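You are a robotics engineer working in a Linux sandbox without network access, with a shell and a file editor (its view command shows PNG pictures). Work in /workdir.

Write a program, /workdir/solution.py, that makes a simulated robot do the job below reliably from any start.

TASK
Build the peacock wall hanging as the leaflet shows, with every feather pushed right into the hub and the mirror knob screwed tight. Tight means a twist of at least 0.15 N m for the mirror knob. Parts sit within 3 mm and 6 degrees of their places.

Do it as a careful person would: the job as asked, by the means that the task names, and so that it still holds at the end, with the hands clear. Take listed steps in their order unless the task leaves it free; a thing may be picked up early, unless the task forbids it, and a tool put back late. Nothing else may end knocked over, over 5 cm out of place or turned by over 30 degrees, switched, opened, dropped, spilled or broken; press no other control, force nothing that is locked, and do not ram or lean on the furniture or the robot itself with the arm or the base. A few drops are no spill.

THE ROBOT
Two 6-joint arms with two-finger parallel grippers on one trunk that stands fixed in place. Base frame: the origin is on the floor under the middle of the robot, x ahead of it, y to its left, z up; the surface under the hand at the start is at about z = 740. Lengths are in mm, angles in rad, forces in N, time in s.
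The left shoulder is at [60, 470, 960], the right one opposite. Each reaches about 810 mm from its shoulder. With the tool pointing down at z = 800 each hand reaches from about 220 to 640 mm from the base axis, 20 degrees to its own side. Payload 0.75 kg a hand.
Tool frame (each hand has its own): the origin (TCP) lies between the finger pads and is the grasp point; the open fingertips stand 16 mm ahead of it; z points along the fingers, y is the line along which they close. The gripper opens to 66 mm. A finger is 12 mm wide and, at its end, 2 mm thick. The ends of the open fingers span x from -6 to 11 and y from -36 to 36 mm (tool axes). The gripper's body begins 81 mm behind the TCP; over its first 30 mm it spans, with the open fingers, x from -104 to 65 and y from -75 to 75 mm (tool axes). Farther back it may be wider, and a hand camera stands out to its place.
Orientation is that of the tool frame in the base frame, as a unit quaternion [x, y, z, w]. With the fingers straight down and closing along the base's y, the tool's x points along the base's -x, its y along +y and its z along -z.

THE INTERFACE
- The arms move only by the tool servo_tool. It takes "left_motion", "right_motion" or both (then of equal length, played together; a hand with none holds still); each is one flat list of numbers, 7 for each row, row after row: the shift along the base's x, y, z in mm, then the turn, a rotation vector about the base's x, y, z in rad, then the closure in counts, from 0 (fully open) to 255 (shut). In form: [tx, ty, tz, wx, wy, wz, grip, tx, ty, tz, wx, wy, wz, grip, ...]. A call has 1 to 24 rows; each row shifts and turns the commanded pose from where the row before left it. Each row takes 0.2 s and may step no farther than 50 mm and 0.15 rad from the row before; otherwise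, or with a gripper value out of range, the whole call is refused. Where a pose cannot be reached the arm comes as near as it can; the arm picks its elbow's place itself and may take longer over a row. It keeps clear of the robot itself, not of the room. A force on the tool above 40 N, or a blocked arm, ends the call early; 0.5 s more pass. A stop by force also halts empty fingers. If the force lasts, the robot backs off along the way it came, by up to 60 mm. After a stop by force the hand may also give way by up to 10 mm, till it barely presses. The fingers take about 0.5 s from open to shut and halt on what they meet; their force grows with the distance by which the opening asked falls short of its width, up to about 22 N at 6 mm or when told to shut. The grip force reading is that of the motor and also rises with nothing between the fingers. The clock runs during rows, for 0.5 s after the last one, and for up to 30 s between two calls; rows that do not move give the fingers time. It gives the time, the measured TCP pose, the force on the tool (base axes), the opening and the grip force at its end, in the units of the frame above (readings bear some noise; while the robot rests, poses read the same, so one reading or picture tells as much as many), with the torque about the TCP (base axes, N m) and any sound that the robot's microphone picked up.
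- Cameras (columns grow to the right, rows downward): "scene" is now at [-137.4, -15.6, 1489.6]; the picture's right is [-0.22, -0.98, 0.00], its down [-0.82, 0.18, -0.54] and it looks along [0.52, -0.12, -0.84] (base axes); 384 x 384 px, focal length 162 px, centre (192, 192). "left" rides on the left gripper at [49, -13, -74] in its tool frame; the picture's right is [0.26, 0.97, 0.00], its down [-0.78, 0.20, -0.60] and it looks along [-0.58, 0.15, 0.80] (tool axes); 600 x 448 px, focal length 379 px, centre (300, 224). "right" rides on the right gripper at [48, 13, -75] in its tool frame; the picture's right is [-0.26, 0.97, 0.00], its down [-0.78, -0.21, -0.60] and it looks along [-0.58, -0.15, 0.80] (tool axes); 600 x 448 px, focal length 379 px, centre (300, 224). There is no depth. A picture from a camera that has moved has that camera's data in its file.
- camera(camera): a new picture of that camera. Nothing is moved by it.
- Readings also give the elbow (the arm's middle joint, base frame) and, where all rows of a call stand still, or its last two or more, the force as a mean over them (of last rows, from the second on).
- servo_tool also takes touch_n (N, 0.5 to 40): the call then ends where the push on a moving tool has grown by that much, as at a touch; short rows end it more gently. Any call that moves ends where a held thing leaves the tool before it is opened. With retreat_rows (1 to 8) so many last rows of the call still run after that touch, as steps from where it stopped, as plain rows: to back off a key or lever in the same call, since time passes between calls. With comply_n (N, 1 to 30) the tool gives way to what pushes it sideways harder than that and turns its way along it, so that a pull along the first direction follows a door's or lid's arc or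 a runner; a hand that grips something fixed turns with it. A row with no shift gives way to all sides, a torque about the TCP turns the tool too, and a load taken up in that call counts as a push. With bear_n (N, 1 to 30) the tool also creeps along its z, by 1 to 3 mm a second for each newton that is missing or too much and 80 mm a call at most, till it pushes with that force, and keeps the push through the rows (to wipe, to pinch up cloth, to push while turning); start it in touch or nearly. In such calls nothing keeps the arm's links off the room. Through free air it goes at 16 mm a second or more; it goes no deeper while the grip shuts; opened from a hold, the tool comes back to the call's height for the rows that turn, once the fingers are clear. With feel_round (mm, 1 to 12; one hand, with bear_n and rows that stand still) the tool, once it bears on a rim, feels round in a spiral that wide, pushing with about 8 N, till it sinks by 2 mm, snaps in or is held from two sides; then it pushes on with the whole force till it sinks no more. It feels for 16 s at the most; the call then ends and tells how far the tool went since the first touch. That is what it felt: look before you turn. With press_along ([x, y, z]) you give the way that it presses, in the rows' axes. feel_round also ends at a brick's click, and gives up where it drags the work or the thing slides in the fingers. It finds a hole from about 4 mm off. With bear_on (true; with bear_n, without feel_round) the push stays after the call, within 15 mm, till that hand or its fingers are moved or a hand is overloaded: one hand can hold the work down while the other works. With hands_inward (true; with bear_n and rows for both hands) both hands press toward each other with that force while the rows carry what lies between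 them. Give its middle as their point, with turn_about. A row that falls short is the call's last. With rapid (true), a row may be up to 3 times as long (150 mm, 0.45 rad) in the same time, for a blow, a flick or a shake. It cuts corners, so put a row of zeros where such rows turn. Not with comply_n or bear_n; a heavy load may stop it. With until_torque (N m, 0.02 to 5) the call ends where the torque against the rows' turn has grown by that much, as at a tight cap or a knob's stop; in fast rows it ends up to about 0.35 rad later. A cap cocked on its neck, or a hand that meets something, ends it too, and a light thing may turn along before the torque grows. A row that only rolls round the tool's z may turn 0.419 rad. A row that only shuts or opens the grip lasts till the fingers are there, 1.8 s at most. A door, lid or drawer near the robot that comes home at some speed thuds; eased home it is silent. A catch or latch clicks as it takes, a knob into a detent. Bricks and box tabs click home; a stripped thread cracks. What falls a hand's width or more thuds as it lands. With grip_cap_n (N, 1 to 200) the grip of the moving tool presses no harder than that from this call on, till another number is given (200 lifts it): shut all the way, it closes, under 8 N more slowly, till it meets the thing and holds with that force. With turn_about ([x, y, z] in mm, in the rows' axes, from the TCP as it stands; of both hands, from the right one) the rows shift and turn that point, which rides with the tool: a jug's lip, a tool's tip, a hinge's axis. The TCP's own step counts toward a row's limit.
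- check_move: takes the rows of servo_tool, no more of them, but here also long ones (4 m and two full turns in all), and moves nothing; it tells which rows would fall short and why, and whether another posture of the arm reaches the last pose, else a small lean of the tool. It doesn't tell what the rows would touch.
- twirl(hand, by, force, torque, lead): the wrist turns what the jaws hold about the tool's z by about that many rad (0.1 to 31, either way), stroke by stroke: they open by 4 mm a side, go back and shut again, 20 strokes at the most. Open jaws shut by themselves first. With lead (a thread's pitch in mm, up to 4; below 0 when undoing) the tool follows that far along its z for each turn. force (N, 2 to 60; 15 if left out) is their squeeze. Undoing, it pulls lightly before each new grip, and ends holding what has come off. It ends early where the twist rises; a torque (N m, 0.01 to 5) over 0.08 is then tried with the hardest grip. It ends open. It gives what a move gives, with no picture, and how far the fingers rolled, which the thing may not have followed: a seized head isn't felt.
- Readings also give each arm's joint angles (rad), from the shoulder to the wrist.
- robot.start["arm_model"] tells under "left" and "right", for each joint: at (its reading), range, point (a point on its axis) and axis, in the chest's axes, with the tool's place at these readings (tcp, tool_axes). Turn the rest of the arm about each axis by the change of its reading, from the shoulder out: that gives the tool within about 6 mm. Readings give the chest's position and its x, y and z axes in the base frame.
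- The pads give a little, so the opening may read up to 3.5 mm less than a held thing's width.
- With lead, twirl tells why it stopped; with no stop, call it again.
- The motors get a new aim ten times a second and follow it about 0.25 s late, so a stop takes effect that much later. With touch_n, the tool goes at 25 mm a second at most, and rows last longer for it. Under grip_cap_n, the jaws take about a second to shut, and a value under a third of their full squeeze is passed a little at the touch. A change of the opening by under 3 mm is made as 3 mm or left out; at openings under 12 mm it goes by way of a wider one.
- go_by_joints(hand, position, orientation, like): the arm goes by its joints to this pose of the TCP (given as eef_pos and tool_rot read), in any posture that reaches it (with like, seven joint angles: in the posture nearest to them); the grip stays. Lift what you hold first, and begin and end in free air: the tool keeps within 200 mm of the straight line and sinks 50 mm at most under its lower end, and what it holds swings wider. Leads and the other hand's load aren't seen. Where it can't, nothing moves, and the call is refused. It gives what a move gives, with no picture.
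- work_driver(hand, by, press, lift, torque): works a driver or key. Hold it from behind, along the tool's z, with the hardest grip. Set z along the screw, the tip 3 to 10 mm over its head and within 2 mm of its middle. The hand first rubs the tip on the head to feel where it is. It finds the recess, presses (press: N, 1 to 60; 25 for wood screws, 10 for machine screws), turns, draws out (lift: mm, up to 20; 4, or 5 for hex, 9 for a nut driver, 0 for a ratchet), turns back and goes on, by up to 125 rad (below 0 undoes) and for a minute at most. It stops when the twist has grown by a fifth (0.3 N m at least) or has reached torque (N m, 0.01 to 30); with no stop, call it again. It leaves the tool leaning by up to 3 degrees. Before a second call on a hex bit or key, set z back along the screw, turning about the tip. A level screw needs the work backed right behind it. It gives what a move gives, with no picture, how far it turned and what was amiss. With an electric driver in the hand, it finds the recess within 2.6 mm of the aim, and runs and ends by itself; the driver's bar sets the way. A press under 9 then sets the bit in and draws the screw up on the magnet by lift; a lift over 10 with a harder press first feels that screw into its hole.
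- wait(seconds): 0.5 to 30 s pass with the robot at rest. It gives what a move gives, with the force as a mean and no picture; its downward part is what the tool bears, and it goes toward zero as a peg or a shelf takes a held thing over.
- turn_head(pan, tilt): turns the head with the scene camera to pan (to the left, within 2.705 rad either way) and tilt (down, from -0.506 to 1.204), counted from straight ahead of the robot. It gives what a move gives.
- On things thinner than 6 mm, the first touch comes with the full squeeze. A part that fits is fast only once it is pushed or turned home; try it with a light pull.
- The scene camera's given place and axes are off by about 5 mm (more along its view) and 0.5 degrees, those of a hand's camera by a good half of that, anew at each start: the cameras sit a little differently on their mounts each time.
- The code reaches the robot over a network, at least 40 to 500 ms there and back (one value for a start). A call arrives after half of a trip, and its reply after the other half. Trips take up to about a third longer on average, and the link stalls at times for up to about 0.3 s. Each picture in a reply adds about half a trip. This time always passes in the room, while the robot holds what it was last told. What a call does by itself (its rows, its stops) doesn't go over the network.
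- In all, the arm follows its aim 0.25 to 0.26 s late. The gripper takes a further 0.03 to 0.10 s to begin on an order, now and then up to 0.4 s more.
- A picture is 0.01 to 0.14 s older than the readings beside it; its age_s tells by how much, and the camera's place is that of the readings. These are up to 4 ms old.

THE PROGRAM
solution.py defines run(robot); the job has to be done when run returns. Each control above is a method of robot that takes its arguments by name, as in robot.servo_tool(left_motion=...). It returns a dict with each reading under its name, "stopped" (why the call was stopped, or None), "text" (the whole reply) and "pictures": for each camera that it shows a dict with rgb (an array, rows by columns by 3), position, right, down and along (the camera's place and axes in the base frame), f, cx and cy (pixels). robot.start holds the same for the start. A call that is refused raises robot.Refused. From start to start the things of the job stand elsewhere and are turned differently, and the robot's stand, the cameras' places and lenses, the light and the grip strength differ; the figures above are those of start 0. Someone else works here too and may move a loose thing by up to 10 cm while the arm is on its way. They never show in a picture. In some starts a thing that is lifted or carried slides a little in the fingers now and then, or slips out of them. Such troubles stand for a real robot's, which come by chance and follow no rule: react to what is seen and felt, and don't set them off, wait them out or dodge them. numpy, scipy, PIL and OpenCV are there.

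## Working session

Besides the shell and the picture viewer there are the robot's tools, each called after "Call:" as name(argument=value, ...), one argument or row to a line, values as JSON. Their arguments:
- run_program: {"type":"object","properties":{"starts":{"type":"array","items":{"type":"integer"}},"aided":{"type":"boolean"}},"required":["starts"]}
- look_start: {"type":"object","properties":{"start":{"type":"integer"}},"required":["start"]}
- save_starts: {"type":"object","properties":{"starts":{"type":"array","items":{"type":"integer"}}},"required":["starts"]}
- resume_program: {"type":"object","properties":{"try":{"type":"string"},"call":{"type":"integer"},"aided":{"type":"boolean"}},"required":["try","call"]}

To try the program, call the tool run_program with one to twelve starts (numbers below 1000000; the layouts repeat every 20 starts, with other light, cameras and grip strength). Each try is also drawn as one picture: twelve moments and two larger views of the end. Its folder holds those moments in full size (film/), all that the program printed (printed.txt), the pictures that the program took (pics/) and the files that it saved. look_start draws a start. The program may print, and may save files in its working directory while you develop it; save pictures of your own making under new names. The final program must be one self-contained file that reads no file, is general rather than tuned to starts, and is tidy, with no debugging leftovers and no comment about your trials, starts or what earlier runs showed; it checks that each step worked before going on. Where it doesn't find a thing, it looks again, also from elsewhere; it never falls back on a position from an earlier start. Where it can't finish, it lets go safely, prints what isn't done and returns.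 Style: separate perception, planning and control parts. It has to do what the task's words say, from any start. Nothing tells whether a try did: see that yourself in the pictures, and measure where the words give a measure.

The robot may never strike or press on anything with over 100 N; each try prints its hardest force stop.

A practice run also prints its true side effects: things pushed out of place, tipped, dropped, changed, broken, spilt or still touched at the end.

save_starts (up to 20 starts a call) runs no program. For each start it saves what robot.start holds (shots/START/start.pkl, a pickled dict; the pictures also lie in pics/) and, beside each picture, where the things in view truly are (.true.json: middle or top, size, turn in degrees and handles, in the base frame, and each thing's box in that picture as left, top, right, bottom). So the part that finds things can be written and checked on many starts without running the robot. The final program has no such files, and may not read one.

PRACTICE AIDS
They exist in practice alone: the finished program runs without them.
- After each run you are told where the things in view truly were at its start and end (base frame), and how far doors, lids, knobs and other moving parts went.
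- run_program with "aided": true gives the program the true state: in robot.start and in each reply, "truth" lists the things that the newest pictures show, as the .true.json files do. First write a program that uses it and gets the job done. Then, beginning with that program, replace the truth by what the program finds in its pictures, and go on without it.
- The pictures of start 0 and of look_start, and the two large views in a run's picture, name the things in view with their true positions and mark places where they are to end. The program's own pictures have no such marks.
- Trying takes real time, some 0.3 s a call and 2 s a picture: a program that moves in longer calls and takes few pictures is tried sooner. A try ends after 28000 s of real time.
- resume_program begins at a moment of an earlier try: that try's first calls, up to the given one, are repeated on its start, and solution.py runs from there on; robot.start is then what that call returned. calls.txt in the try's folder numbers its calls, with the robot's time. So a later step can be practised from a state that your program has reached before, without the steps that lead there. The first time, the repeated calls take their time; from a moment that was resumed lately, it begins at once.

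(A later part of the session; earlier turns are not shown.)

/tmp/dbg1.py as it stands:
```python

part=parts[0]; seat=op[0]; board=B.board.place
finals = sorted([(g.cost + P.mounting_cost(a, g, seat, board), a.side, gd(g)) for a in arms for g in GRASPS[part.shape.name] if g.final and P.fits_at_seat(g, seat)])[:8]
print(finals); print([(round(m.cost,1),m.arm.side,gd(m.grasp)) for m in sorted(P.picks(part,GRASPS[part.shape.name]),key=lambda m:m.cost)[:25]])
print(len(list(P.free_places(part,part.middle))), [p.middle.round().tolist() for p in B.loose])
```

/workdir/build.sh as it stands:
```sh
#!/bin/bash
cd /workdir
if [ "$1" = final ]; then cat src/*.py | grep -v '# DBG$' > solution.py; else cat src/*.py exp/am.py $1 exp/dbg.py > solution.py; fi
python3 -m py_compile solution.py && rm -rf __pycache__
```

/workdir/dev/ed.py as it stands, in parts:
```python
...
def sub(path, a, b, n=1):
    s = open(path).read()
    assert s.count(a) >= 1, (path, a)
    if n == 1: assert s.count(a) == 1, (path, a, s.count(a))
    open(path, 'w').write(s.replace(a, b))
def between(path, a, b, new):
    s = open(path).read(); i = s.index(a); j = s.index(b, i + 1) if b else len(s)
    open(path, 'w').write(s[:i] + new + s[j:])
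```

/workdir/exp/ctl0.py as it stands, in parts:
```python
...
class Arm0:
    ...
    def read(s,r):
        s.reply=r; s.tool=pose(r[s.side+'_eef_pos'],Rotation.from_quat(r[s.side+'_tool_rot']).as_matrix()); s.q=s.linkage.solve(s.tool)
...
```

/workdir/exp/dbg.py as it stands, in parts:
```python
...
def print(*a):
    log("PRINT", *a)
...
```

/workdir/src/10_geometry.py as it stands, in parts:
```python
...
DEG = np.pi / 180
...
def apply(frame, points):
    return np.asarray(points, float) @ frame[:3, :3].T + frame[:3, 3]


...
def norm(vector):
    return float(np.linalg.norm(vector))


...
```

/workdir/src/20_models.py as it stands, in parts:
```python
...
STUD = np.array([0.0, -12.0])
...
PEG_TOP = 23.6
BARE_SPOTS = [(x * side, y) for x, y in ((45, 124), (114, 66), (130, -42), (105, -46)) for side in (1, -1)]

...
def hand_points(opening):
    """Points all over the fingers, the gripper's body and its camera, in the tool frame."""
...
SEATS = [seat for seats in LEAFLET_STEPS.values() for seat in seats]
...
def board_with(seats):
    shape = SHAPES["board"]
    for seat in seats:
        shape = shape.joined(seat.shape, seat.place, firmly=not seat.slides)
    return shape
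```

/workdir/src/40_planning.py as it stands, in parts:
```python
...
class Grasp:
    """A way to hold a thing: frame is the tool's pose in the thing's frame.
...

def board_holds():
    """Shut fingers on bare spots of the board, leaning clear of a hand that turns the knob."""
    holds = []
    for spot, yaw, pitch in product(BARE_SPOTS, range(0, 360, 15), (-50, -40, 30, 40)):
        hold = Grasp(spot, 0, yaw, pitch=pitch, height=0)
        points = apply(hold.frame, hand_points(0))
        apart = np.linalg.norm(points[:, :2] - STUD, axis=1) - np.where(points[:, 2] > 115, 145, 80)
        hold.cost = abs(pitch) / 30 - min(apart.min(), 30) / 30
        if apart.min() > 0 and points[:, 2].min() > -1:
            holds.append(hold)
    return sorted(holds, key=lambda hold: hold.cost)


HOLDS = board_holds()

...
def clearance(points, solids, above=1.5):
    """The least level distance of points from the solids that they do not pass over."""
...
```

```bash
cd /workdir && cat src/30_perception.py | head -330
```

```text
# ======================================================================================
# Perception
# ======================================================================================

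COLOUR_WEIGHTS = np.eye(3) - 0.85 / 3


class Picture:
    """One camera picture. Points are given in the camera's frame."""

    def __init__(self, data):
        self.rgb = np.asarray(data["rgb"], np.float32)
        self.f, self.centre = data["f"], np.array([data["cx"], data["cy"]])
        axes = nearest_rotation(np.array([data["right"], data["down"], data["along"]]).T)
        self.read_pose = pose(data["position"], axes)
        self.blocked = np.zeros(self.rgb.shape[:2], np.uint8)
        self.solids = []

    def project(self, points):
        return self.centre + self.f * points[..., :2] / np.maximum(points[..., 2:], 1.0)

    def block(self, corners):
        """Marks what lies behind a convex thing near the camera."""
        hull = cv2.convexHull(np.round(self.project(corners)).astype(np.int32))
        cv2.fillConvexPoly(self.blocked, hull, 1)
        cv2.polylines(self.blocked, [hull], True, 1, 13)

    def shows(self, points, solids=()):
        """Which points are in the picture and hidden by nothing that is known."""
        pixels, size = self.project(points), np.array(self.blocked.shape[::-1])
        seen = (points[:, 2] > 15) & np.all((pixels > 4) & (pixels < size - 4), 1)
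        seen[seen] = self.blocked[tuple(pixels[seen].astype(int).T[::-1])] == 0
        for prism, frame in [*self.solids, *solids]:
            back = inverse(frame)
            eye, rays = back[:3, 3], points[seen] @ back[:3, :3].T
            levels = np.linspace(prism.bottom, prism.top, 2 + int((prism.top - prism.bottom) / 5))
            shares = (levels[:, None] - eye[2]) / np.where(np.abs(rays[:, 2]) < 1e-6, 1e-6, rays[:, 2])
            before = (1 - shares) * np.linalg.norm(rays, axis=1)
            near = prism.distance(eye + shares[..., None] * rays) < np.minimum(0.1 * before - 0.4, 1.2)
            seen[seen] = ~np.any(near & (shares > 0) & (before > 1), 0)
        return seen

    def seek_edges(self, pixels, normals, contrast, width, reach):
        """Looks along normals for steps or lines of given colours: their offsets and strengths."""
        half, rows = 12, np.arange(len(pixels))
        offsets = np.arange(-int(2 * reach) - half, int(2 * reach) + half + 1) * 0.5
        profile = 0
        for aside in (-0.8, 0, 0.8):
            at = pixels[:, None] - 0.5 + offsets[:, None] * normals[:, None] + aside * normals[:, None, ::-1] * (-1, 1)
            at = at.astype(np.float32)
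            profile = profile + cv2.remap(self.rgb, at[..., 0], at[..., 1], cv2.INTER_LINEAR,
                                          borderMode=cv2.BORDER_REPLICATE) / 3
        taps = np.arange(-half, half + 1) * 0.5
        sigma = np.clip(width / 2, 1.1, 2.2)[:, None]
        bell = np.exp(-0.5 * (taps / sigma) ** 2)
        kernel = np.where(width[:, None] > 0, 1 - (taps / sigma) ** 2, taps) * bell
        kernel -= bell * kernel.sum(1, keepdims=True) / bell.sum(1, keepdims=True)
        kernel /= np.maximum(kernel, 0).sum(1, keepdims=True)
        windows = np.lib.stride_tricks.sliding_window_view
        plain, ratio = (np.einsum("ntck,nk->ntc", windows(values, len(taps), 1), kernel)
                        for values in (profile, np.log(profile + 12)))
        weights = contrast @ COLOUR_WEIGHTS
        power = (weights * contrast).sum(1, keepdims=True)
        strength = np.einsum("ntc,nc->nt", ratio, weights / power)
        likeness = strength * np.sqrt(power / (((ratio @ COLOUR_WEIGHTS) * ratio).sum(2) + 1e-9))
        offsets = offsets[half:-half]
        merit = np.minimum(strength, 1) * np.clip(likeness, 0, 1) ** 2 * np.exp(-0.6 * (offsets / reach) ** 2)
        merit[:, [0, -1]] = 0
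        merit[:, 1:-1] *= (strength[:, 1:-1] >= strength[:, :-2]) & (strength[:, 1:-1] > strength[:, 2:])
        peak = merit.argmax(1)
        merit = merit[rows, peak]
        level = windows(profile, 9, 1)[rows, peak + half - 4].mean(-1) + 12
        slope = np.einsum("ntc,nc->nt", plain, weights / level)
        for _ in range(4):
            peak = np.clip(peak, 1, len(offsets) - 2)
            a, b, c = slope[rows, peak - 1], slope[rows, peak], slope[rows, peak + 1]
            fine = offsets[peak] + 0.5 * np.clip(0.5 * (a - c) / np.minimum(a - 2 * b + c, -1e-9), -1, 1)
            peak = peak + (c > b) - ((a > b) & (c <= b))
        return fine, merit


def visible_edges(picture, shape, frame):
    """The shape's edge samples that should show; of a wall that faces the camera, its foot."""
    edges = shape.edges.copy()
    outward = np.cross(edges["tangent"], UP)
    facing = ((inverse(frame)[:3, 3] - edges["point"]) * outward).sum(1) > 0
    edges["point"][facing, 2] -= edges["wall"][facing]
    edges = edges[np.isfinite(edges["point"][:, 2])]
    return edges[picture.shows(apply(frame, edges["point"]), [(prism, frame @ at) for prism, at in shape.solids])]


class Fit:
    """Moves a shape from a guessed pose in the camera until its edges lie on the picture's.

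    doubt tells how far the guess may be off: shifts along and turns about the shape's axes.
    """
    PIXEL_NOISE = 1.5

    def __init__(self, picture, shape, guess, doubt, reaches=(12, 8, 5, 3, 2.5)):
        self.shape, self.guess, self.prior = shape, guess, np.diag(np.array(doubt, float) ** -2)
        self.twist, self.information = np.zeros(6), np.zeros((6, 6))
        self.expected = self.matched = 0
        for reach in reaches:
            self.refine(picture, reach)
        self.frame = self.twisted(self.twist)
        self.share = self.matched / max(self.expected, 1)

    def convinces(self, share=0.5):
        return self.share > share and self.matched >= 25

    def twisted(self, twist):
        turn, middle = rot(twist[3:]), self.shape.middle
        return self.guess @ pose(twist[:3] + middle - turn @ middle, turn)

    def twist_to(self, frame):
        change = inverse(self.guess) @ frame
        return np.r_[apply(change, self.shape.middle) - self.shape.middle, rotvec(change)]

    def refine(self, picture, reach):
        frame = self.twisted(self.twist)
        edges = visible_edges(picture, self.shape, frame)
        self.expected, self.matched = len(edges), 0
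        if len(edges) < 8:
            return
        points = edges["point"]
        pixels, ahead, aside = (picture.project(apply(frame, points + 0.1 * way))
                                for way in (0, edges["tangent"], np.cross(edges["tangent"], UP)))
        normals = (ahead - pixels)[:, ::-1] * (-1, 1)
        normals /= np.linalg.norm(normals, axis=1, keepdims=True) + 1e-12
        width = np.abs(((aside - pixels) * normals).sum(1)) * 10 * edges["width"]
        offsets, merit = picture.seek_edges(pixels, normals, edges["contrast"], width, reach)
        found = merit > 0.2
        points, normals, targets = points[found], normals[found], (pixels + offsets[:, None] * normals)[found]

        def misses(twist):
            return ((picture.project(apply(self.twisted(twist), points)) - targets) * normals).sum(1)

        miss, slopes = misses(self.twist), derivative(misses, self.twist)
        for scale in reach * np.array([0.5, 0.35, 0.25, 0.2, 0.17, 0.17]):
            weighted = slopes.T / (1 + (miss / scale) ** 2) / self.PIXEL_NOISE ** 2
            self.information = weighted @ slopes
            self.twist -= np.linalg.solve(self.information + self.prior, weighted @ miss + self.prior @ self.twist)
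            miss = misses(self.twist)
        self.matched = int((np.abs(miss) < 1.0).sum())


def tint(rgb):
    """Two channels of colour that do not depend on brightness."""
    logs = np.log(np.asarray(rgb, np.float32) + 12)
    return np.moveaxis(logs @ np.float32([[0.71, 0.41], [-0.71, 0.41], [0, -0.82]]), -1, 0)


@cache
def template(shape, cell):
    """The shape from above, round its middle, and how much each cell counts."""
    radius = int((np.linalg.norm(shape.outline - shape.middle[:2], axis=1).max() + 8) / cell)
    size = 2 * radius + 1
    rgb = np.full((4 * size, 4 * size, 3), COLOURS[shape.ground], np.uint8)
    inside = np.zeros(rgb.shape[:2], np.uint8)
    for colour, outline in shape.patches:
        corners = np.round(((outline - shape.middle)[:, :2] * 4 / cell + 2 * size - 0.5) * 16).astype(np.int32)
        cv2.fillPoly(rgb, [corners], COLOURS[colour], shift=4)
        cv2.fillPoly(inside, [corners], 1, shift=4)
    weight = np.float32(cv2.distanceTransform(1 - inside, cv2.DIST_L2, 5) < 4 * 7 / cell)
    rgb, weight = (cv2.resize(image, (size, size), interpolation=cv2.INTER_AREA)
                   for image in (cv2.GaussianBlur(rgb, (0, 0), 5 / cell), weight))
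    return np.dstack([weight, *(weight * tint(rgb)), weight * (tint(rgb) ** 2).sum(0)])


class TopView:
    """A square piece of a picture, redrawn as if seen from above at one height."""

    def __init__(self, picture, camera, centre, half_size, cell):
        self.cell, self.corner = cell, np.array(centre[:2]) - half_size
        ticks = np.arange(int(2 * half_size / cell)) * cell
        grid = np.stack(np.meshgrid(ticks + self.corner[0], ticks + self.corner[1]), -1)
        points = apply(inverse(camera), np.c_[grid.reshape(-1, 2), np.full(len(ticks) ** 2, centre[2])])
        valid = np.float32(picture.shows(points).reshape(grid.shape[:2]))
        at = np.float32(picture.project(points) - 0.5).reshape(grid.shape)
        blur = 0.4 * cell * picture.f / abs(camera[2, 3] - centre[2])
        colours = tint(cv2.remap(cv2.GaussianBlur(picture.rgb, (0, 0), blur), at[..., 0], at[..., 1], cv2.INTER_LINEAR))
        self.layers = np.array([valid, *(valid * colours), valid * (colours ** 2).sum(0)])

    def search(self, shape, count, step=8 * DEG):
        """The best places of a shape as (score, x, y, yaw) of its middle; the score is at most 1."""
        stack = template(shape, self.cell)
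        size, radius = len(self.layers[0]), len(stack) // 2
        padded = (fft.next_fast_len(size + radius, True),) * 2
        seen = fft.rfft2(self.layers, padded)
        yaws = np.arange(0, step if shape.round else 2 * np.pi, step)
        scores = []
        for yaw in yaws:
            turn = cv2.getRotationMatrix2D((radius, radius), 180 - yaw / DEG, 1)
            wanted = fft.rfft2(np.moveaxis(cv2.warpAffine(stack, turn, stack.shape[:2]), -1, 0), padded)
            products = [*(seen[:3] * wanted[0]), *(seen[0] * wanted[1:3]), seen[3] * wanted[0] + seen[0] * wanted[3],
                        seen[1] * wanted[1] + seen[2] * wanted[2]]
            sums = fft.irfft2(np.array(products), padded)[:, radius:radius + size, radius:radius + size]
            area = np.maximum(sums[0], 1)
            a, b, square, cross = sums[1:3] / area, sums[3:5] / area, sums[5] / area, sums[6] / area
            spread = square - (a * a + b * b).sum(0) + 0.3 * ((a - b) ** 2).sum(0) + 0.005
            scores.append(2 * (cross - (a * b).sum(0)) / spread * (area / stack[..., 0].sum()) ** 0.4)
        best, turn, places = np.max(scores, 0), np.argmax(scores, 0), []
        for _ in range(count):
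            row, column = np.unravel_index(best.argmax(), best.shape)
            x, y = self.corner + np.array([column, row]) * self.cell
            places.append((float(best[row, column]), x, y, yaws[turn[row, column]]))
            cv2.circle(best, (int(column), int(row)), int(max(18, 0.4 * np.ptp(shape.outline, axis=0).min()) / self.cell), -1, -1)
        return places


class TableMap:
    """Where the scene camera sees the table's bare wood, which it learns from round the board."""

    def __init__(self, view, board_middle):
        self.view, colours = view, view.layers[1:3]
        columns, rows = ((ellipse(board_middle, 185, count=90) - view.corner) / view.cell).astype(int).T
        ring = colours[:, rows, columns]
        wood = np.median(ring[:, ring[1] > 0.8 * np.median(ring[1])], 1)
        self.wood = np.float32(np.clip(1.5 - np.linalg.norm(colours - wood[:, None, None], axis=0) / 0.12, 0, 1))
        ticks = np.arange(len(self.wood)) * view.cell
        self.x, self.y = np.meshgrid(ticks + view.corner[0], ticks + view.corner[1])

    def find_box(self, back, half, allowed):
        """The best place of a box that hides the wood from -back to back along x, or from 0 on, as (score, place)."""
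        ticks = np.arange(-50, 51) * self.view.cell
        grid, best = np.stack(np.meshgrid(ticks, ticks), -1), (-1.0, None)
        for yaw in np.arange(-40, 41, 2) * DEG:
            x, y = np.moveaxis(grid @ rot_z(yaw)[:2, :2], -1, 0)
            outside = np.maximum(np.abs(x) - back if back else -x, np.abs(y) - half)
            kernel = outside * np.exp(-0.5 * (outside / 10) ** 2) * (back > 0 or x < 40)
            kernel = np.where(kernel > 0, kernel / kernel[kernel > 0].sum(), -kernel / kernel[kernel < 0].sum())
            scores = cv2.filter2D(self.wood, -1, np.float32(kernel)) * allowed
            peak = np.unravel_index(scores.argmax(), scores.shape)
            if scores[peak] > best[0]:
                best = scores[peak], flat(self.x[peak], self.y[peak], TABLE_Z, yaw)
        return best

    def front(self):
        """The x from which on the table is sure to be there."""
        share = np.where(np.abs(self.y) < 500, self.wood, 0).sum(0) * self.view.cell / 1000
        return self.x[0, np.argmax(share > 0.3)]


class Belief:
    """Named groups of uncertain numbers with one common covariance."""

    def __init__(self):
        self.mean, self.cover, self.slots = np.zeros(0), np.zeros((0, 0)), {}

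    def __getitem__(self, key):
        return self.mean[self.slots[key]]

    def reset(self, key, mean, doubt):
        if key not in self.slots:
            self.slots[key] = np.arange(len(mean)) + len(self.mean)
            self.mean, self.cover = np.pad(self.mean, (0, len(mean))), np.pad(self.cover, (0, len(mean)))
        slots = self.slots[key]
        self.mean[slots], self.cover[slots], self.cover[:, slots] = mean, 0, 0
        self.loosen(key, doubt)

    def loosen(self, key, doubt):
        self.cover[self.slots[key], self.slots[key]] += np.square(doubt)

    def update(self, keys, predict, fit, gate=np.inf):
        """Takes in a fit, whose pose predict tells from these groups, unless it surprises too much."""
        slots = np.concatenate([self.slots[key] for key in keys])
        cover = self.cover[np.ix_(slots, slots)]
        prior, change = np.linalg.inv(cover), np.zeros(len(slots))

        def miss(by):
            return fit.twist_to(predict(self.mean[slots] + by)) - fit.twist

        for _ in range(4):
            slopes = derivative(miss, change)
            after = np.linalg.inv(prior + slopes.T @ fit.information @ slopes)
            change -= after @ (prior @ change + slopes.T @ (fit.information @ miss(change) - fit.prior @ fit.twist))
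        if change @ prior @ change > gate:
            return False
        gain = self.cover[:, slots] @ prior
        self.mean = self.mean + gain @ change
        self.cover -= gain @ (cover - after) @ gain.T
        return True


class Thing:
    """Something that lies flat; the belief holds its x, y, z and yaw."""

    def __init__(self, belief, shape):
        self.belief, self.shape = belief, shape

    def put(self, place, doubt=(30, 30, 4, 0.3)):
        self.belief.reset(self, [*place[:3, 3], yaw_of(place)], doubt)
        return self

    def stirred(self, shift=3.0, turn=0.04):
        self.belief.loosen(self, (shift, shift, 0.05, turn))

    @property
    def place(self):
        return flat(*self.belief[self])

    @property
    def middle(self):
        return apply(self.place, self.shape.middle)

    def solids(self, place):
        return [(prism, place @ at) for prism, at in self.shape.solids]

    def covers(self, point):
        return self.shape.solids[0][0].distance(apply(inverse(self.place), point)) < 0


class Vision:
    """Finds things with the hand cameras, and on the way learns how far the joints' readings are off."""
    JOINT_DOUBT = np.array([0.018, 0.012, 0.015, 0.05, 0.045, 0.045])
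    JITTER = (0.2, 0.2, 0.2, 0.0012, 0.0012, 0.0012)

    def __init__(self, robot, arms):
        self.robot, self.arms, self.belief = robot, arms, Belief()
        self.mounts, self.last_joints = {}, {arm: arm.joints for arm in arms}
        for arm in arms:
            self.belief.reset(arm, np.zeros(6), self.JOINT_DOUBT)

    def shoot(self, arm):
        picture = Picture(self.robot.camera(camera=arm.side)["pictures"][arm.side])
        picture.arm, picture.joints = arm, arm.joints
        if arm not in self.mounts:
            self.mounts[arm] = self.measure_mount(picture)
        tool = inverse(self.mounts[arm])
        for side in (1, -1):
```

```bash
cd /workdir && cat src/30_perception.py | tail -n +331
```

```text
            picture.block(apply(tool, finger_corners(arm.opening, side)))
        self.belief.loosen(arm, 0.001 * np.sqrt(np.abs(arm.joints - self.last_joints[arm]).max()) * np.ones(6))
        self.belief.reset("jitter", np.zeros(6), self.JITTER)
        self.last_joints[arm] = arm.joints
        return picture

    @staticmethod
    def measure_mount(picture):
        """Where the camera sits on its hand, from how it sees the open fingers."""
        given = inverse(picture.read_pose) @ picture.arm.linkage.forward(picture.joints)
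        fit = Fit(picture, fingertip_shape(picture.arm.opening), given, (9, 9, 9, 0.008, 0.008, 0.008),
                  reaches=(36, 28, 20, 12, 8, 5, 3, 2.5))
        return inverse(fit.frame if fit.share > 0.6 else given)

    def camera(self, picture, errors=None):
        errors = np.r_[self.belief[picture.arm], self.belief["jitter"]] if errors is None else errors
        tool = stepped(picture.arm.linkage.forward(picture.joints + errors[:6]), errors[6:12])
        return tool @ self.mounts[picture.arm]

    def fit_lying(self, picture, shape, place, spread):
        """Fits a shape that lies flat within about spread of a place."""
        slots, slopes = self.belief.slots[picture.arm], picture.arm.linkage.jacobian(picture.joints)[3:5]
        tilt = np.sqrt(np.trace(slopes @ self.belief.cover[np.ix_(slots, slots)] @ slopes.T)) + 0.005
        guess = inverse(self.camera(picture)) @ place
        reach = np.clip(spread * picture.f / max(apply(guess, shape.middle)[2], 50), 5, 24)
        return Fit(picture, shape, guess, (spread, spread, 5, tilt, tilt, 0.1), np.geomspace(reach, 2.5, 5))

    def find(self, picture, shapes, centre, half_size):
        """Fits of shapes in a square round a point at the height of their tops."""
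        camera, large = self.camera(picture), shapes[0].name == "board"
        view = TopView(picture, camera, np.add(centre, UP * 10 * large), half_size, 3.0 if large else 2.0)
        fits = []
        for shape in shapes:
            for score, x, y, yaw in view.search(shape, 3 if large else 6, (5 if large else 8) * DEG):
                if score > 0.25:
                    place = flat(x, y, centre[2], yaw) @ pose(-shape.middle)
                    fits.append(self.fit_lying(picture, shape, place, 9 if large else 5))
                    fits[-1].score = score
        return fits

    def learn(self, picture, thing, fit, calibrate=True):
        """Takes in where a thing was seen; if that is far from where it lay, it has been moved."""
        def predict(values):
            return inverse(self.camera(picture, values[4:] if calibrate else None)) @ flat(*values[:4])

        keys = (thing, picture.arm, "jitter") if calibrate else (thing,)
        if not self.belief.update(keys, predict, fit, gate=22):
            seen = self.camera(picture) @ fit.frame
            thing.put(flat(*seen[:2, 3], thing.place[2, 3], yaw_of(seen)))
            self.belief.update(keys, predict, fit)
        for arm in self.arms:
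            arm.offsets = self.belief[arm]

    def follow(self, picture, thing, roam=0):
        """Finds a thing where it is believed to be, or else up to roam from there."""
        def merit(fit):
            turn = wrap(yaw_of(self.camera(picture) @ fit.frame) - yaw_of(thing.place))
            return fit.share * fit.matched / (1 + abs(turn))

        fit = self.fit_lying(picture, thing.shape, thing.place, 4)
        if not fit.convinces(0.7):
            fit = max(fit, self.fit_lying(picture, thing.shape, thing.place, 10), key=merit)
        if roam and not fit.convinces(0.6):
            fit = max([fit, *self.find(picture, [thing.shape], thing.middle, roam + 60)], key=merit)
        log("    follow", thing.shape.name, fit.matched, fit.expected)  # DBG
        if fit.convinces():
            self.learn(picture, thing, fit)
        return fit.convinces()

    def in_hand(self, picture, shape, held):
        """The fit of a held part, whose pose in the tool frame was the one given."""
        guess = inverse(self.mounts[picture.arm]) @ held
        fits = []
        for shift in (0, -5, 5):
            fits.append(Fit(picture, shape, shifted(guess, guess[:3, :3] @ held[0, :3] * shift),
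                            (3, 3, 3, 0.06, 0.06, 0.08), reaches=(20, 14, 9, 5, 3, 2.5)))
        return max(fits, key=lambda fit: fit.matched)


class Bench:
    """What is known of the things on the table."""

    def __init__(self, vision):
        self.vision, self.loose, self.filled, self.last_seen = vision, [], (), {}
        self.board = self.leaflet = self.front = None
        self.trays, self.fixtures, self.tight = [], [], False

    def thing(self, name, place, doubt=(30, 30, 2, 0.3)):
        return Thing(self.vision.belief, SHAPES[name]).put(place, doubt)

    def survey(self, picture):
        """Finds the board, the trays, the leaflet and the table's edge in a picture of the scene camera."""
        view = TopView(picture, picture.read_pose, (480, 0, TABLE_Z + 8), 680, 5.0)
        score, x, y, yaw = view.search(SHAPES["board"], 1, 5 * DEG)[0]
        table = TableMap(view, (x, y))
        trays = [table.find_box(*TRAY_HALF, (side * (table.y - y) > 150) & (table.x < 650)) for side in (1, -1)]
        leaflet = table.find_box(0, LEAFLET_HALF_WIDTH, (table.x > x + 60) & (table.x < 850) & (np.abs(table.y) < 300))
        log("survey", score, x, y, yaw / DEG, [(s, desc(t)) for s, t in trays + [leaflet]], table.front())  # DBG
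        if min(score, leaflet[0], *(tray[0] for tray in trays)) < 0.5:
            return False
        self.board = self.thing("board", flat(x, y, TABLE_Z + BOARD_THICKNESS, yaw) @ pose(-SHAPES["board"].middle))
        self.trays = [self.thing("tray", place) for _, place in trays]
        self.leaflet = self.thing("leaflet", leaflet[1])
        self.fixtures = [self.leaflet, self.thing("stand", np.eye(4))]
        self.front = min(table.front() + 40, *(apply(tray.place, tray.shape.rim)[:, 0].min() for tray in self.trays))
        return True

    def solids(self, without=()):
        """Every known solid with its pose."""
        things = [self.board, *self.trays, *self.fixtures, *self.loose]
        return [solid for thing in things if thing and thing not in without for solid in thing.solids(thing.place)]

    def ground(self, point):
        """The height of the surface that a part lies on at a point."""
        if self.board.covers(point):
            return TABLE_Z + BOARD_THICKNESS
        return TABLE_Z + TRAY_FLOOR * any(tray.covers(point) for tray in self.trays)

    def mark(self, seat, filled):
        self.filled = tuple(other for other in SEATS if (filled if other is seat else other in self.filled))
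        self.board.shape = board_with(self.filled)

    def parts(self, shape):
        return [part for part in self.loose if part.shape is shape]

    def in_view(self, picture, thing):
        """How many of a thing's edge samples a picture should show."""
        return len(visible_edges(picture, thing.shape, inverse(self.vision.camera(picture)) @ thing.place))

    def observe(self, picture, centre, half_size):
        """Brings the loose parts in a square round a point up to date, and the trays."""
        vision = self.vision
        for tray in self.trays:
            self.refine_tray(picture, tray)
        wanted = list({seat.shape: None for seat in SEATS if seat not in self.filled})
        fits = vision.find(picture, wanted, (*centre[:2], TABLE_Z + TRAY_FLOOR + PART_THICKNESS), half_size)
        camera, seen = vision.camera(picture), []
        taken = [(seat.shape, inverse(camera) @ self.board.place @ seat.place) for seat in self.filled]
        for fit in sorted(fits, key=lambda fit: -fit.score - fit.share):
            place = camera @ fit.frame
            log("      fit", fit.shape.name, round(fit.score, 2), fit.matched, fit.expected, desc(place))  # DBG
            if (fit.score + fit.share > 1.1 and fit.convinces()
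                    and not any(fixture.covers(apply(place, fit.shape.middle)) for fixture in self.fixtures)
                    and not any(same_spot(picture, fit.shape, fit.frame, *other) for other in taken)):
                taken.append((fit.shape, fit.frame))
                seen.append(self.record(picture, fit, place))
        for part in self.loose:
            if (part not in seen and np.abs(part.middle - centre)[:2].max() < half_size
                    and self.in_view(picture, part) > 0.5 * len(part.shape.edges) and not vision.follow(picture, part)):
                self.forget(part)
        log("    observe", [(p.shape.name, p.middle.round().tolist(), round(yaw_of(p.place) / DEG)) for p in seen])  # DBG

    def forget(self, part):
        self.loose = [other for other in self.loose if other is not part]
        self.last_seen[part.shape] = part.middle

    def record(self, picture, fit, place):
        middle = apply(place, fit.shape.middle)
        known = [part for part in self.parts(fit.shape) if norm((part.middle - middle)[:2]) < 18]
        part = known[0] if known else self.thing(fit.shape.name, place)
        part.put(flat(*place[:2, 3], self.ground(middle), yaw_of(place)), (10, 10, 1.5, 0.2))
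        self.vision.learn(picture, part, fit)
        self.loose = [other for other in self.loose if norm((other.middle - middle)[:2]) >= 18] + [part]
        return part

    def refine_tray(self, picture, tray):
        if self.in_view(picture, tray) > 25:
            fits = [self.vision.fit_lying(picture, tray.shape, tray.place, spread) for spread in (5, 20)]
            fit = max(fits, key=lambda fit: fit.matched)
            if fit.convinces():
                tray.stirred()
                self.vision.learn(picture, tray, fit, calibrate=False)
            log("    tray", fit.matched, fit.expected, desc(tray.place))  # DBG

    def hide_behind_board(self, picture, without=None):
        frame = inverse(self.vision.camera(picture)) @ self.board.place
        shape = board_with(tuple(seat for seat in self.filled if seat is not without))
        picture.solids = [(prism, frame @ at) for prism, at in shape.solids]
        return frame

    def check(self, picture, seat):
        """The pose of the part at a seat in the board's frame, or None if it does not show well there."""
        board = self.hide_behind_board(picture, seat)
        doubt = (4, 4, 0.15, 0.002, 0.002, 0.1) if seat.slides else (0.6, 0.6, 4, 0.03, 0.03, 0.03)
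        fits = [Fit(picture, seat.shape, board @ seat.before(back), doubt) for back in (0, 5, 10, 15)]
        fit, picture.solids = max(fits, key=lambda fit: fit.matched), []
        log("    check", seat.shape.name, fit.matched, fit.expected, len(seat.shape.edges))  # DBG
        return inverse(board) @ fit.frame if fit.convinces() and fit.matched > 0.3 * len(seat.shape.edges) else None


def same_spot(picture, shape, frame, other_shape, other_frame):
    """Whether two fitted shapes explain the same spot of a picture."""
    a, b = apply(frame, shape.middle), apply(other_frame, other_shape.middle)
    return norm(picture.project(a) - picture.project(b)) * a[2] / picture.f < 22
```

```bash
cd /workdir && cat dev/ed.py && cat dev/lay.py | head -30 && cat > /tmp/h.py <<'EOF'
exec(open('dev/lay.py').read().split("if __name__")[0])
import time
t0=time.time()
full=board_with(tuple(SEATS))
solids=[(p,f) for p,f in full.solids[1:]]
def holds():
    out=[]
    for spot, yaw, pitch, roll in product(BARE_SPOTS, range(0, 360, 15), (-40,-30,-15,0,15,30,40,50), (0,-20,20,-35,35,-45,45)):
        lean=np.degrees(np.arccos(np.cos(pitch*DEG)*np.cos(roll*DEG)))
        if lean>53: continue
        hold = Grasp(spot, 0, yaw, pitch=pitch, roll=roll, height=0)
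        points = apply(hold.frame, hand_points(0))
        apart = np.linalg.norm(points[:, :2] - STUD, axis=1) - np.where(points[:, 2] > 115, 145, 80)
        far = np.linalg.norm(points[:, :2]-spot,axis=1)>30
        if apart.min()>0 and points[far,2].min()>12 :
            out.append((spot,yaw,pitch,roll,round(lean),round(apart.min()),round(points[:,2].min(),1),round(clearance(points,solids))))
    return out
H=holds(); print(len(H),time.time()-t0)
print(Counter(h[0] for h in H)); print(Counter((h[2],h[3]) for h in H))
for h in H[::6]: print(h)
EOF
python3 /tmp/h.py
```

```text
import re
G,M,P,L,C,J = ['src/%s.py' % n for n in ('10_geometry','20_models','30_perception','40_planning','50_control','60_job')]
def sub(path, a, b, n=1):
    s = open(path).read()
    assert s.count(a) >= 1, (path, a)
    if n == 1: assert s.count(a) == 1, (path, a, s.count(a))
    open(path, 'w').write(s.replace(a, b))
def between(path, a, b, new):
    s = open(path).read(); i = s.index(a); j = s.index(b, i + 1) if b else len(s)
    open(path, 'w').write(s[:i] + new + s[j:])
exec(open('dev/lib.py').read())
def truths(s):
    out={}
    for f in sorted(glob.glob(f'shots/{s}/pics/*.true.json')):
        d=json.load(open(f)); d=d if isinstance(d,list) else d.get('things',d)
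        for t in d: out[(t['name'],tuple(np.round(t['centre'])))]=t
    return list(out.values())
if __name__=='__main__':
    print(truths(0)[0]); ims=[]
    for s in range(20):
        im=np.full((230,340,3),255,np.uint8); k=.27
        P=lambda p:(int(170-p[1]*k),int(245-p[0]*k))
        for sy in(470,-470):
            cv2.circle(im,P((60,sy)),int(590*k),(150,200,255),1,cv2.LINE_AA)
        for t in truths(s):
            n,T=truth_pose(t)
            if n:
                cv2.polylines(im,[np.array([P(p) for p in apply(T,np.c_[SHAPES[n].outline,0*SHAPES[n].outline[:,0]])])],True,(0,0,0),1,cv2.LINE_AA)
                if n=='board': cv2.circle(im,P(T[:3,3]),int(52*k),(200,150,0),1)
            else:
                sz=np.array(t['size'][:2])/2; c=np.array([[1,1],[1,-1],[-1,-1],[-1,1]])*sz@rot_z(t['yaw']*DEG)[:2,:2].T+t['centre'][:2]
                cv2.polylines(im,[np.array([P(p) for p in c])],True,(255,0,0),1,cv2.LINE_AA)
        cv2.putText(im,str(s),(4,16),0,.55,(0,0,255),2); ims.append(im)
    save(tile(ims,4))
24 0.5704224109649658
Counter({(45, 124): 6, (-45, 124): 6, (114, 66): 4, (-114, 66): 4, (130, -42): 2, (-130, -42): 2})
Counter({(0, -45): 12, (0, 45): 12})
((45, 124), 0, 0, -45, 45, 5, np.float64(2.2), 22)
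((-45, 124), 0, 0, -45, 45, 5, np.float64(2.2), 24)
((114, 66), 120, 0, 45, 45, 6, np.float64(2.2), 23)
((-114, 66), 225, 0, 45, 45, 4, np.float64(2.2), 22)
```

```bash
cd /workdir && cat > /tmp/h.py <<'EOF'
exec(open('dev/lay.py').read().split("if __name__")[0])
import time
t0=time.time()
full=board_with(tuple(SEATS))
solids=[(p,f) for p,f in full.solids[1:]]
dense=np.array([(x,y,z) for x in np.linspace(-104,65,12) for y in np.linspace(-75,75,11) for z in np.arange(-81,-200,-8)])
def holds():
    out=[]
    for spot, yaw, pitch, roll in product(BARE_SPOTS, range(0, 360, 15), (-40,-30,-15,0,15,30,40,50), (0,-20,20,-35,35,-45,45)):
        lean=np.degrees(np.arccos(np.cos(pitch*DEG)*np.cos(roll*DEG)))
        if lean>53: continue
        hold = Grasp(spot, 0, yaw, pitch=pitch, roll=roll, height=0)
        points = apply(hold.frame, hand_points(0))
        apart = np.linalg.norm(points[:, :2] - STUD, axis=1) - np.where(points[:, 2] > 126, 142, 80)
        far = np.linalg.norm(points[:, :2]-spot,axis=1)>30
        d=apply(hold.frame,dense); gap=np.hypot(np.maximum(np.linalg.norm(d[:,:2]-STUD,axis=1)-128,0),np.maximum(138-d[:,2],0)).min()
        if gap>10 and points[far,2].min()>4 :
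            out.append((spot,yaw,pitch,roll,round(lean),round(apart.min()),round(gap),round(points[:,2].min(),1),round(points[far,2].min()),round(clearance(points,solids))))
    return out
H=holds(); print(len(H),time.time()-t0)
print(Counter(h[0] for h in H)); print(Counter((h[2],h[3]) for h in H))
for h in H[::5]: print(*h)
print(sorted(BARE_SPOTS))
EOF
python3 /tmp/h.py
```

```text
136 1.4436407089233398
Counter({(45, 124): 33, (-45, 124): 33, (114, 66): 21, (-114, 66): 21, (130, -42): 13, (-130, -42): 13, (105, -46): 1, (-105, -46): 1})
Counter({(-40, 0): 32, (0, -45): 26, (0, 45): 26, (50, 0): 10, (-30, 0): 10, (-30, -20): 10, (-30, 20): 10, (0, 35): 4, (0, -35): 4, (-15, 35): 1, (15, -35): 1, (-15, -35): 1, (15, 35): 1})
(45, 124) 0 0 -45 45 56 25 2.2 15 22
(45, 124) 135 0 45 45 48 18 2.2 15 22
(45, 124) 165 0 45 45 59 31 2.2 15 24
(45, 124) 240 -30 0 30 18 15 0.1 21 24
(45, 124) 255 -30 -20 36 -11 17 1.0 7 24
(45, 124) 270 -30 20 36 -9 11 1.0 7 20
(45, 124) 330 15 -35 38 -5 11 1.6 17 23
(-45, 124) 15 0 -45 45 59 31 2.2 15 24
(-45, 124) 90 50 0 50 -3 11 0.0 11 24
(-45, 124) 195 0 35 35 33 14 1.6 19 22
(-45, 124) 225 0 45 45 48 18 2.2 15 23
(-45, 124) 270 -30 20 36 -11 12 1.0 7 23
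(-45, 124) 300 -40 0 40 48 33 0.1 8 24
(-45, 124) 345 0 -45 45 40 14 2.2 15 21
(114, 66) 135 0 45 45 54 25 2.2 15 24
(114, 66) 210 -30 0 30 15 13 0.1 21 24
(114, 66) 225 -30 -20 36 -16 11 1.0 7 23
(114, 66) 315 0 -45 45 54 25 2.2 15 23
(-114, 66) 60 0 -45 45 54 26 2.2 15 24
(-114, 66) 225 0 45 45 54 25 2.2 15 22
(-114, 66) 315 -30 0 30 13 12 0.1 21 24
(-114, 66) 330 -30 -20 36 -16 13 1.0 7 24
(130, -42) 90 0 45 45 49 20 2.2 15 24
(130, -42) 180 -40 0 40 38 25 0.1 8 24
(130, -42) 285 0 -45 45 38 11 2.2 15 24
(-130, -42) 75 0 -45 45 38 11 2.2 15 24
(-130, -42) 270 0 45 45 49 20 2.2 15 24
(-105, -46) 15 -40 0 40 18 11 0.1 8 24
[(-130, -42), (-114, 66), (-105, -46), (-45, 124), (45, 124), (105, -46), (114, 66), (130, -42)]
```

```bash
cd /workdir && python3 - <<'EOF'
exec(open('dev/ed.py').read())
between(L,'def board_holds():','HOLDS = board_holds()','''def board_holds():
    """Shut fingers on bare spots of the board, leaning clear of a hand that turns the knob."""
    holds, leans = [], ((-30, 0), (-40, 0), (0, 35), (0, -35), (0, 45), (0, -45))
    for spot, yaw, (pitch, roll) in product(BARE_SPOTS, range(0, 360, 15), leans):
        hold = Grasp(spot, 0, yaw, pitch=pitch, roll=roll, height=-abs(roll) / 20)
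        points = apply(hold.frame, hand_points(0))
        apart = (np.linalg.norm(points[:, :2] - STUD, axis=1) - np.where(points[:, 2] > 126, 142, 80)).min()
        hold.cost = (abs(pitch) + abs(roll) - min(apart, 50)) / 30
        if apart > 12:
            holds.append(hold)
    return sorted(holds, key=lambda hold: hold.cost)


''')
sub(M,'''BARE_SPOTS = [(x * side, y) for x, y in ((45, 124), (114, 66), (130, -42), (105, -46)) for side in (1, -1)]''','''BARE_SPOTS = [(x * side, y) for x, y in ((45, 124), (114, 66), (130, -42)) for side in (1, -1)]''')
EOF
./build.sh && cat dev/lib.py | head -20; (python3 dev/t_plan.py "range(0,20,2)" > /tmp/p0.txt & python3 dev/t_plan.py "range(1,20,2)" > /tmp/p1.txt; wait); cat /tmp/p0.txt /tmp/p1.txt | sed 's#/[0-9]\.[0-9]##g' | cut -c1-330
```

```text
import pickle,sys,json,glob,time
from PIL import Image
for _f in sorted(glob.glob('src/*.py')): exec(compile(open(_f).read(),_f,'exec'))
np.set_printoptions(precision=2, suppress=True, linewidth=190)
def loadpic(f):
    f=f.replace('.png','').replace('.json','')
    d=json.load(open(f+'.json')); d['rgb']=np.array(Image.open(f+'.png').convert('RGB')); return d
def save(im,f='v/m.png'): Image.fromarray(np.ascontiguousarray(np.clip(im,0,255).astype(np.uint8))).save(f)
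def start_of(s): return pickle.load(open(f'shots/{s}/start.pkl','rb'))
def draw(pic,items,s=1,mask=True):
    im=pic.rgb.copy()
    if mask:
        e=cv2.morphologyEx(pic.blocked,cv2.MORPH_GRADIENT,np.ones((2,2)))>0; im[e]=(0,255,255)
    im=cv2.resize(im,None,fx=s,fy=s,interpolation=cv2.INTER_CUBIC).clip(0,255).astype(np.uint8)
    for shape,frame in items:
        e=visible_edges(pic,shape,frame)
        for uv in pic.project(apply(frame,e['point'])): cv2.circle(im,tuple((uv*s*16-8).astype(int)),int(10+4*s),(255,0,255),-1,cv2.LINE_AA,4)
    return im
def tile(ims,c):
    ims=list(ims); h=max(i.shape[0] for i in ims); w=max(i.shape[1] for i in ims)
0 Dr[-40, 40] r0 r-0 r10 r10 | l0 l0 l0 RELAY(l w30 t21 c3.3 [ 490. -113.  750.]) r10 Dr[-20, -40] RELAY(l w7 t20 c3.3 [363.  60. 740.]) r0 | r0 r0 | r-0 | Kr[ 26. 140.  13.][-0.1 -0.6 -0.8] | 10s
2 Dl[-20, -30] Dl[-20, -40] r0 r10 RELAY(r w24 t0 c0.0 [ 274. -272.  745.]) r10 RELAY(r w24 t0 c0.0 [216. -16. 750.]) l0 | l0 l0 l10 l20 Dl[0, 53] Dl[0, 50] l10 | r0 r-6 | r0 | RELAY(r w27 t0 c0.0 [244.   0. 740.]) Kl[120. -82.  13.][-0.2  0.7 -0.7] | 14s
4 Dr[-40, 20] r0 r10 r10 RELAY(r w24 t0 c0.0 [306. -28. 750.]) l0 | l0 l0 l0 RELAY(l w30 t10 c0.4 [ 290. -203.  740.]) r0 RELAY(l w30 t20 c2.3 [ 290. -203.  740.]) r20 | r0 r0 | r0 | Kr[ 13. 142.  13.][-0.1 -0.6 -0.8] | 10s
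6 Dl[-50, -10] Dl[-40, -20] r-10 r-10 RELAY(r w24 t0 c0.0 [321. -58. 740.]) l0 RELAY(r w24 t0 c0.0 [321. -58. 740.]) l10 | l0 l0 l0 l10 RELAY(l w7 t24 c5.5 [605. 457. 745.]) l10 | RELAY(r w40 t5 c0.8 [304. -66. 740.]) l-0 RELAY(r w40 t0 c0.0 [274. -13. 740.]) l0 | RELAY(r w40 t0 c0.0 [306. -46. 740.]) l0 | RELAY(r w27 t0 c0.0 [3
8 Dl[-30, -10] Dl[-20, 0] r0 r0 r-20 RELAY(r w24 t0 c0.0 [301. -28. 750.]) l0 | l0 l0 l10 l20 l20 | r-12 r-19 | r-0 | RELAY(r w27 t0 c0.0 [285. -30. 750.]) Kl[   1. -143.   13.][-0.1  0.6 -0.8] | 4s
10 Dl[-30, -20] Dl[-40, 40] r0 r0 r0 r0 | l10 l10 l10 l20 RELAY(l w30 t20 c2.3 [ 277. -203.  740.]) r0 | r-6 r6 | r-0 | RELAY(r w27 t10 c0.4 [277. 120. 750.]) Kl[   4. -143.   13.][ 0.   0.6 -0.8] | 14s
12 Dr[-40, -13] Dr[-40, -10] Dr[-40, -20] r0 r0 r0 r0 | RELAY(l w30 t0 c0.0 [388.  60. 740.]) r0 RELAY(l w30 t0 c0.0 [388.  60. 740.]) r0 RELAY(l w30 t0 c0.0 [388.  60. 740.]) r0 RELAY(l w30 t0 c0.0 [388.  60. 740.]) r0 RELAY(l w30 t31 c5.5 [289.  34. 740.]) r20 | r0 r0 | r0 | RELAY(r w27 t0 c0.0 [305.  30. 740.]) Kl[  73. -123.
14 Dr[-10, 30] Dr[-20, 20] r0 r0 RELAY(r w24 t0 c0.0 [239. -28. 750.]) l0 RELAY(r w24 t0 c0.0 [239. -28. 750.]) l0 | l0 l0 l0 l10 l10 | r-0 r0 | r0 | Kr[-16. 142.  13.][-0.  -0.6 -0.8] | 6s
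16 Dl[-40, -20] Dl[-40, -20] Dl[-40, -20] r0 r0 r0 RELAY(r w24 t0 c0.0 [326.  28. 750.]) l10 | l0 l0 l10 l20 RELAY(l w30 t12 c1.4 [393. -90. 740.]) r-10 | r-12 RELAY(r w40 t10 c0.4 [ 329. -120.  740.]) l-6 | r-0 | RELAY(r w27 t20 c1.8 [310. 120. 750.]) Kl[  24. -141.   13.][-0.1  0.6 -0.8] | 14s
18 Dr[-40, 13] Dl[-40, 10] Dl[-40, 0] r0 r0 r20 RELAY(r w24 t0 c0.0 [ 316. -118.  750.]) l0 | l0 l0 l10 l20 RELAY(l w7 t24 c5.5 [416. -14. 750.]) r0 | r0 r0 | r0 | Kr[ 80. 118.  13.][-0.4 -0.5 -0.8] | 4s
1 Dr[-40, -20] r0 r0 r0 r-0 | l0 RELAY(l w30 t0 c0.0 [226.  60. 740.]) r0 RELAY(l w30 t0 c0.0 [226.  60. 740.]) r0 RELAY(l w30 t0 c0.0 [226.  60. 740.]) r0 RELAY(l w7 t0 c1.5 [325.  34. 740.]) r20 | r0 r0 | r-0 | RELAY(r w27 t0 c0.0 [249.  60. 740.]) Kl[  55. -132.   13.][-0.2  0.6 -0.8] | 7s
3 Dr[-50, -20] Dr[-30, -20] Dr[-20, 0] r0 r0 r10 r10 | l0 l0 l0 l-10 RELAY(l w30 t0 c0.0 [289.  64. 740.]) r20 | r-0 r0 | r-0 | Kr[ 36. 138.  13.][-0.1 -0.6 -0.8] | 11s
5 Dl[-40, -20] Dl[-40, -20] r0 RELAY(r w24 t0 c0.0 [323. -16. 750.]) l0 RELAY(r w24 t0 c0.0 [323. -16. 750.]) l0 RELAY(r w24 t0 c0.0 [323. -16. 750.]) l0 | l0 l0 l0 l0 l10 | r-0 r0 | r0 | Kr[ 24. 141.  13.][-0.1 -0.6 -0.8] | 8s
7 Dl[-40, -20] Dl[-40, -20] Dr[-40, -20] r0 r0 r0 r-0 | l0 RELAY(l w30 t0 c0.0 [290. 173. 740.]) r-10 RELAY(l w30 t0 c0.0 [290. 173. 740.]) r-10 RELAY(l w30 t0 c0.0 [290. 173. 740.]) r-10 RELAY(l w7 t26 c5.9 [274.  64. 740.]) r20 | r0 r0 | r-0 | RELAY(r w27 t0 c0.0 [290.   0. 750.]) Kl[  31. -139.   13.][-0.1  0.6 -0.8] | 30s
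9 Dr[-40, -20] r0 r0 r0 r0 | l10 l10 RELAY(l w30 t10 c0.4 [459. -83. 750.]) r10 RELAY(l w30 t10 c0.4 [459. -83. 750.]) r10 RELAY(l w7 t10 c1.9 [433.  16. 750.]) r10 | r-0 r0 | r0 | RELAY(r w27 t0 c0.0 [249.  60. 750.]) Kl[  19. -141.   13.][-0.   0.6 -0.8] | 19s
11 Dl[-47, 7] Dl[-50, 0] Dl[-40, 20] r0 r0 RELAY(r w24 t0 c0.0 [318. -46. 750.]) l0 RELAY(r w24 t0 c0.0 [318. -46. 750.]) l0 | l0 l0 l0 l10 l10 | r0 r-6 | r0 | Kr[ 82. 117.  13.][-0.4 -0.5 -0.8] | 7s
13 Dr[0, 20] r0 r0 r-0 r0 | RELAY(l w30 t0 c0.5 [347.  30. 740.]) r0 RELAY(l w30 t0 c0.0 [347.  30. 740.]) r0 RELAY(l w30 t0 c0.0 [347.  30. 740.]) r0 RELAY(l w30 t0 c0.0 [347.  30. 740.]) r10 RELAY(l w30 t0 c0.0 [347.  30. 740.]) r20 | r0 r0 | r-0 | RELAY(r w27 t0 c0.0 [234.  30. 740.]) Kl[ -14. -142.   13.][ 0.   0.6 -0.8] | 6
15 Dl[-47, -7] Dl[-50, 10] Dl[-40, -20] r0 r0 r20 RELAY(r w24 t0 c0.0 [301. -88. 750.]) l0 | l0 l0 l0 l10 RELAY(l w7 t12 c3.5 [462.  16. 740.]) r0 | r0 r0 | r0 | Kr[ 71. 123.  13.][-0.3 -0.6 -0.8] | 7s
17 Dl[-40, -10] Dl[-40, -20] r0 r0 RELAY(r w24 t0 c0.0 [262. -76. 750.]) l0 RELAY(r w24 t0 c0.0 [262. -76. 750.]) l0 | l0 l0 l0 l10 l10 | r0 r0 | r0 | Kr[131.  55.  13.][-0.5 -0.3 -0.8] | 5s
19 Dr[-40, 7] Dr[-40, 10] Dr[-40, 0] r0 r10 r10 r20 | l0 l0 l0 l10 RELAY(l w30 t30 c4.0 [ 290. -233.  740.]) r20 | r0 r0 | r-0 | Kr[ 62. 129.  13.][-0.2 -0.6 -0.8] | 7s
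```

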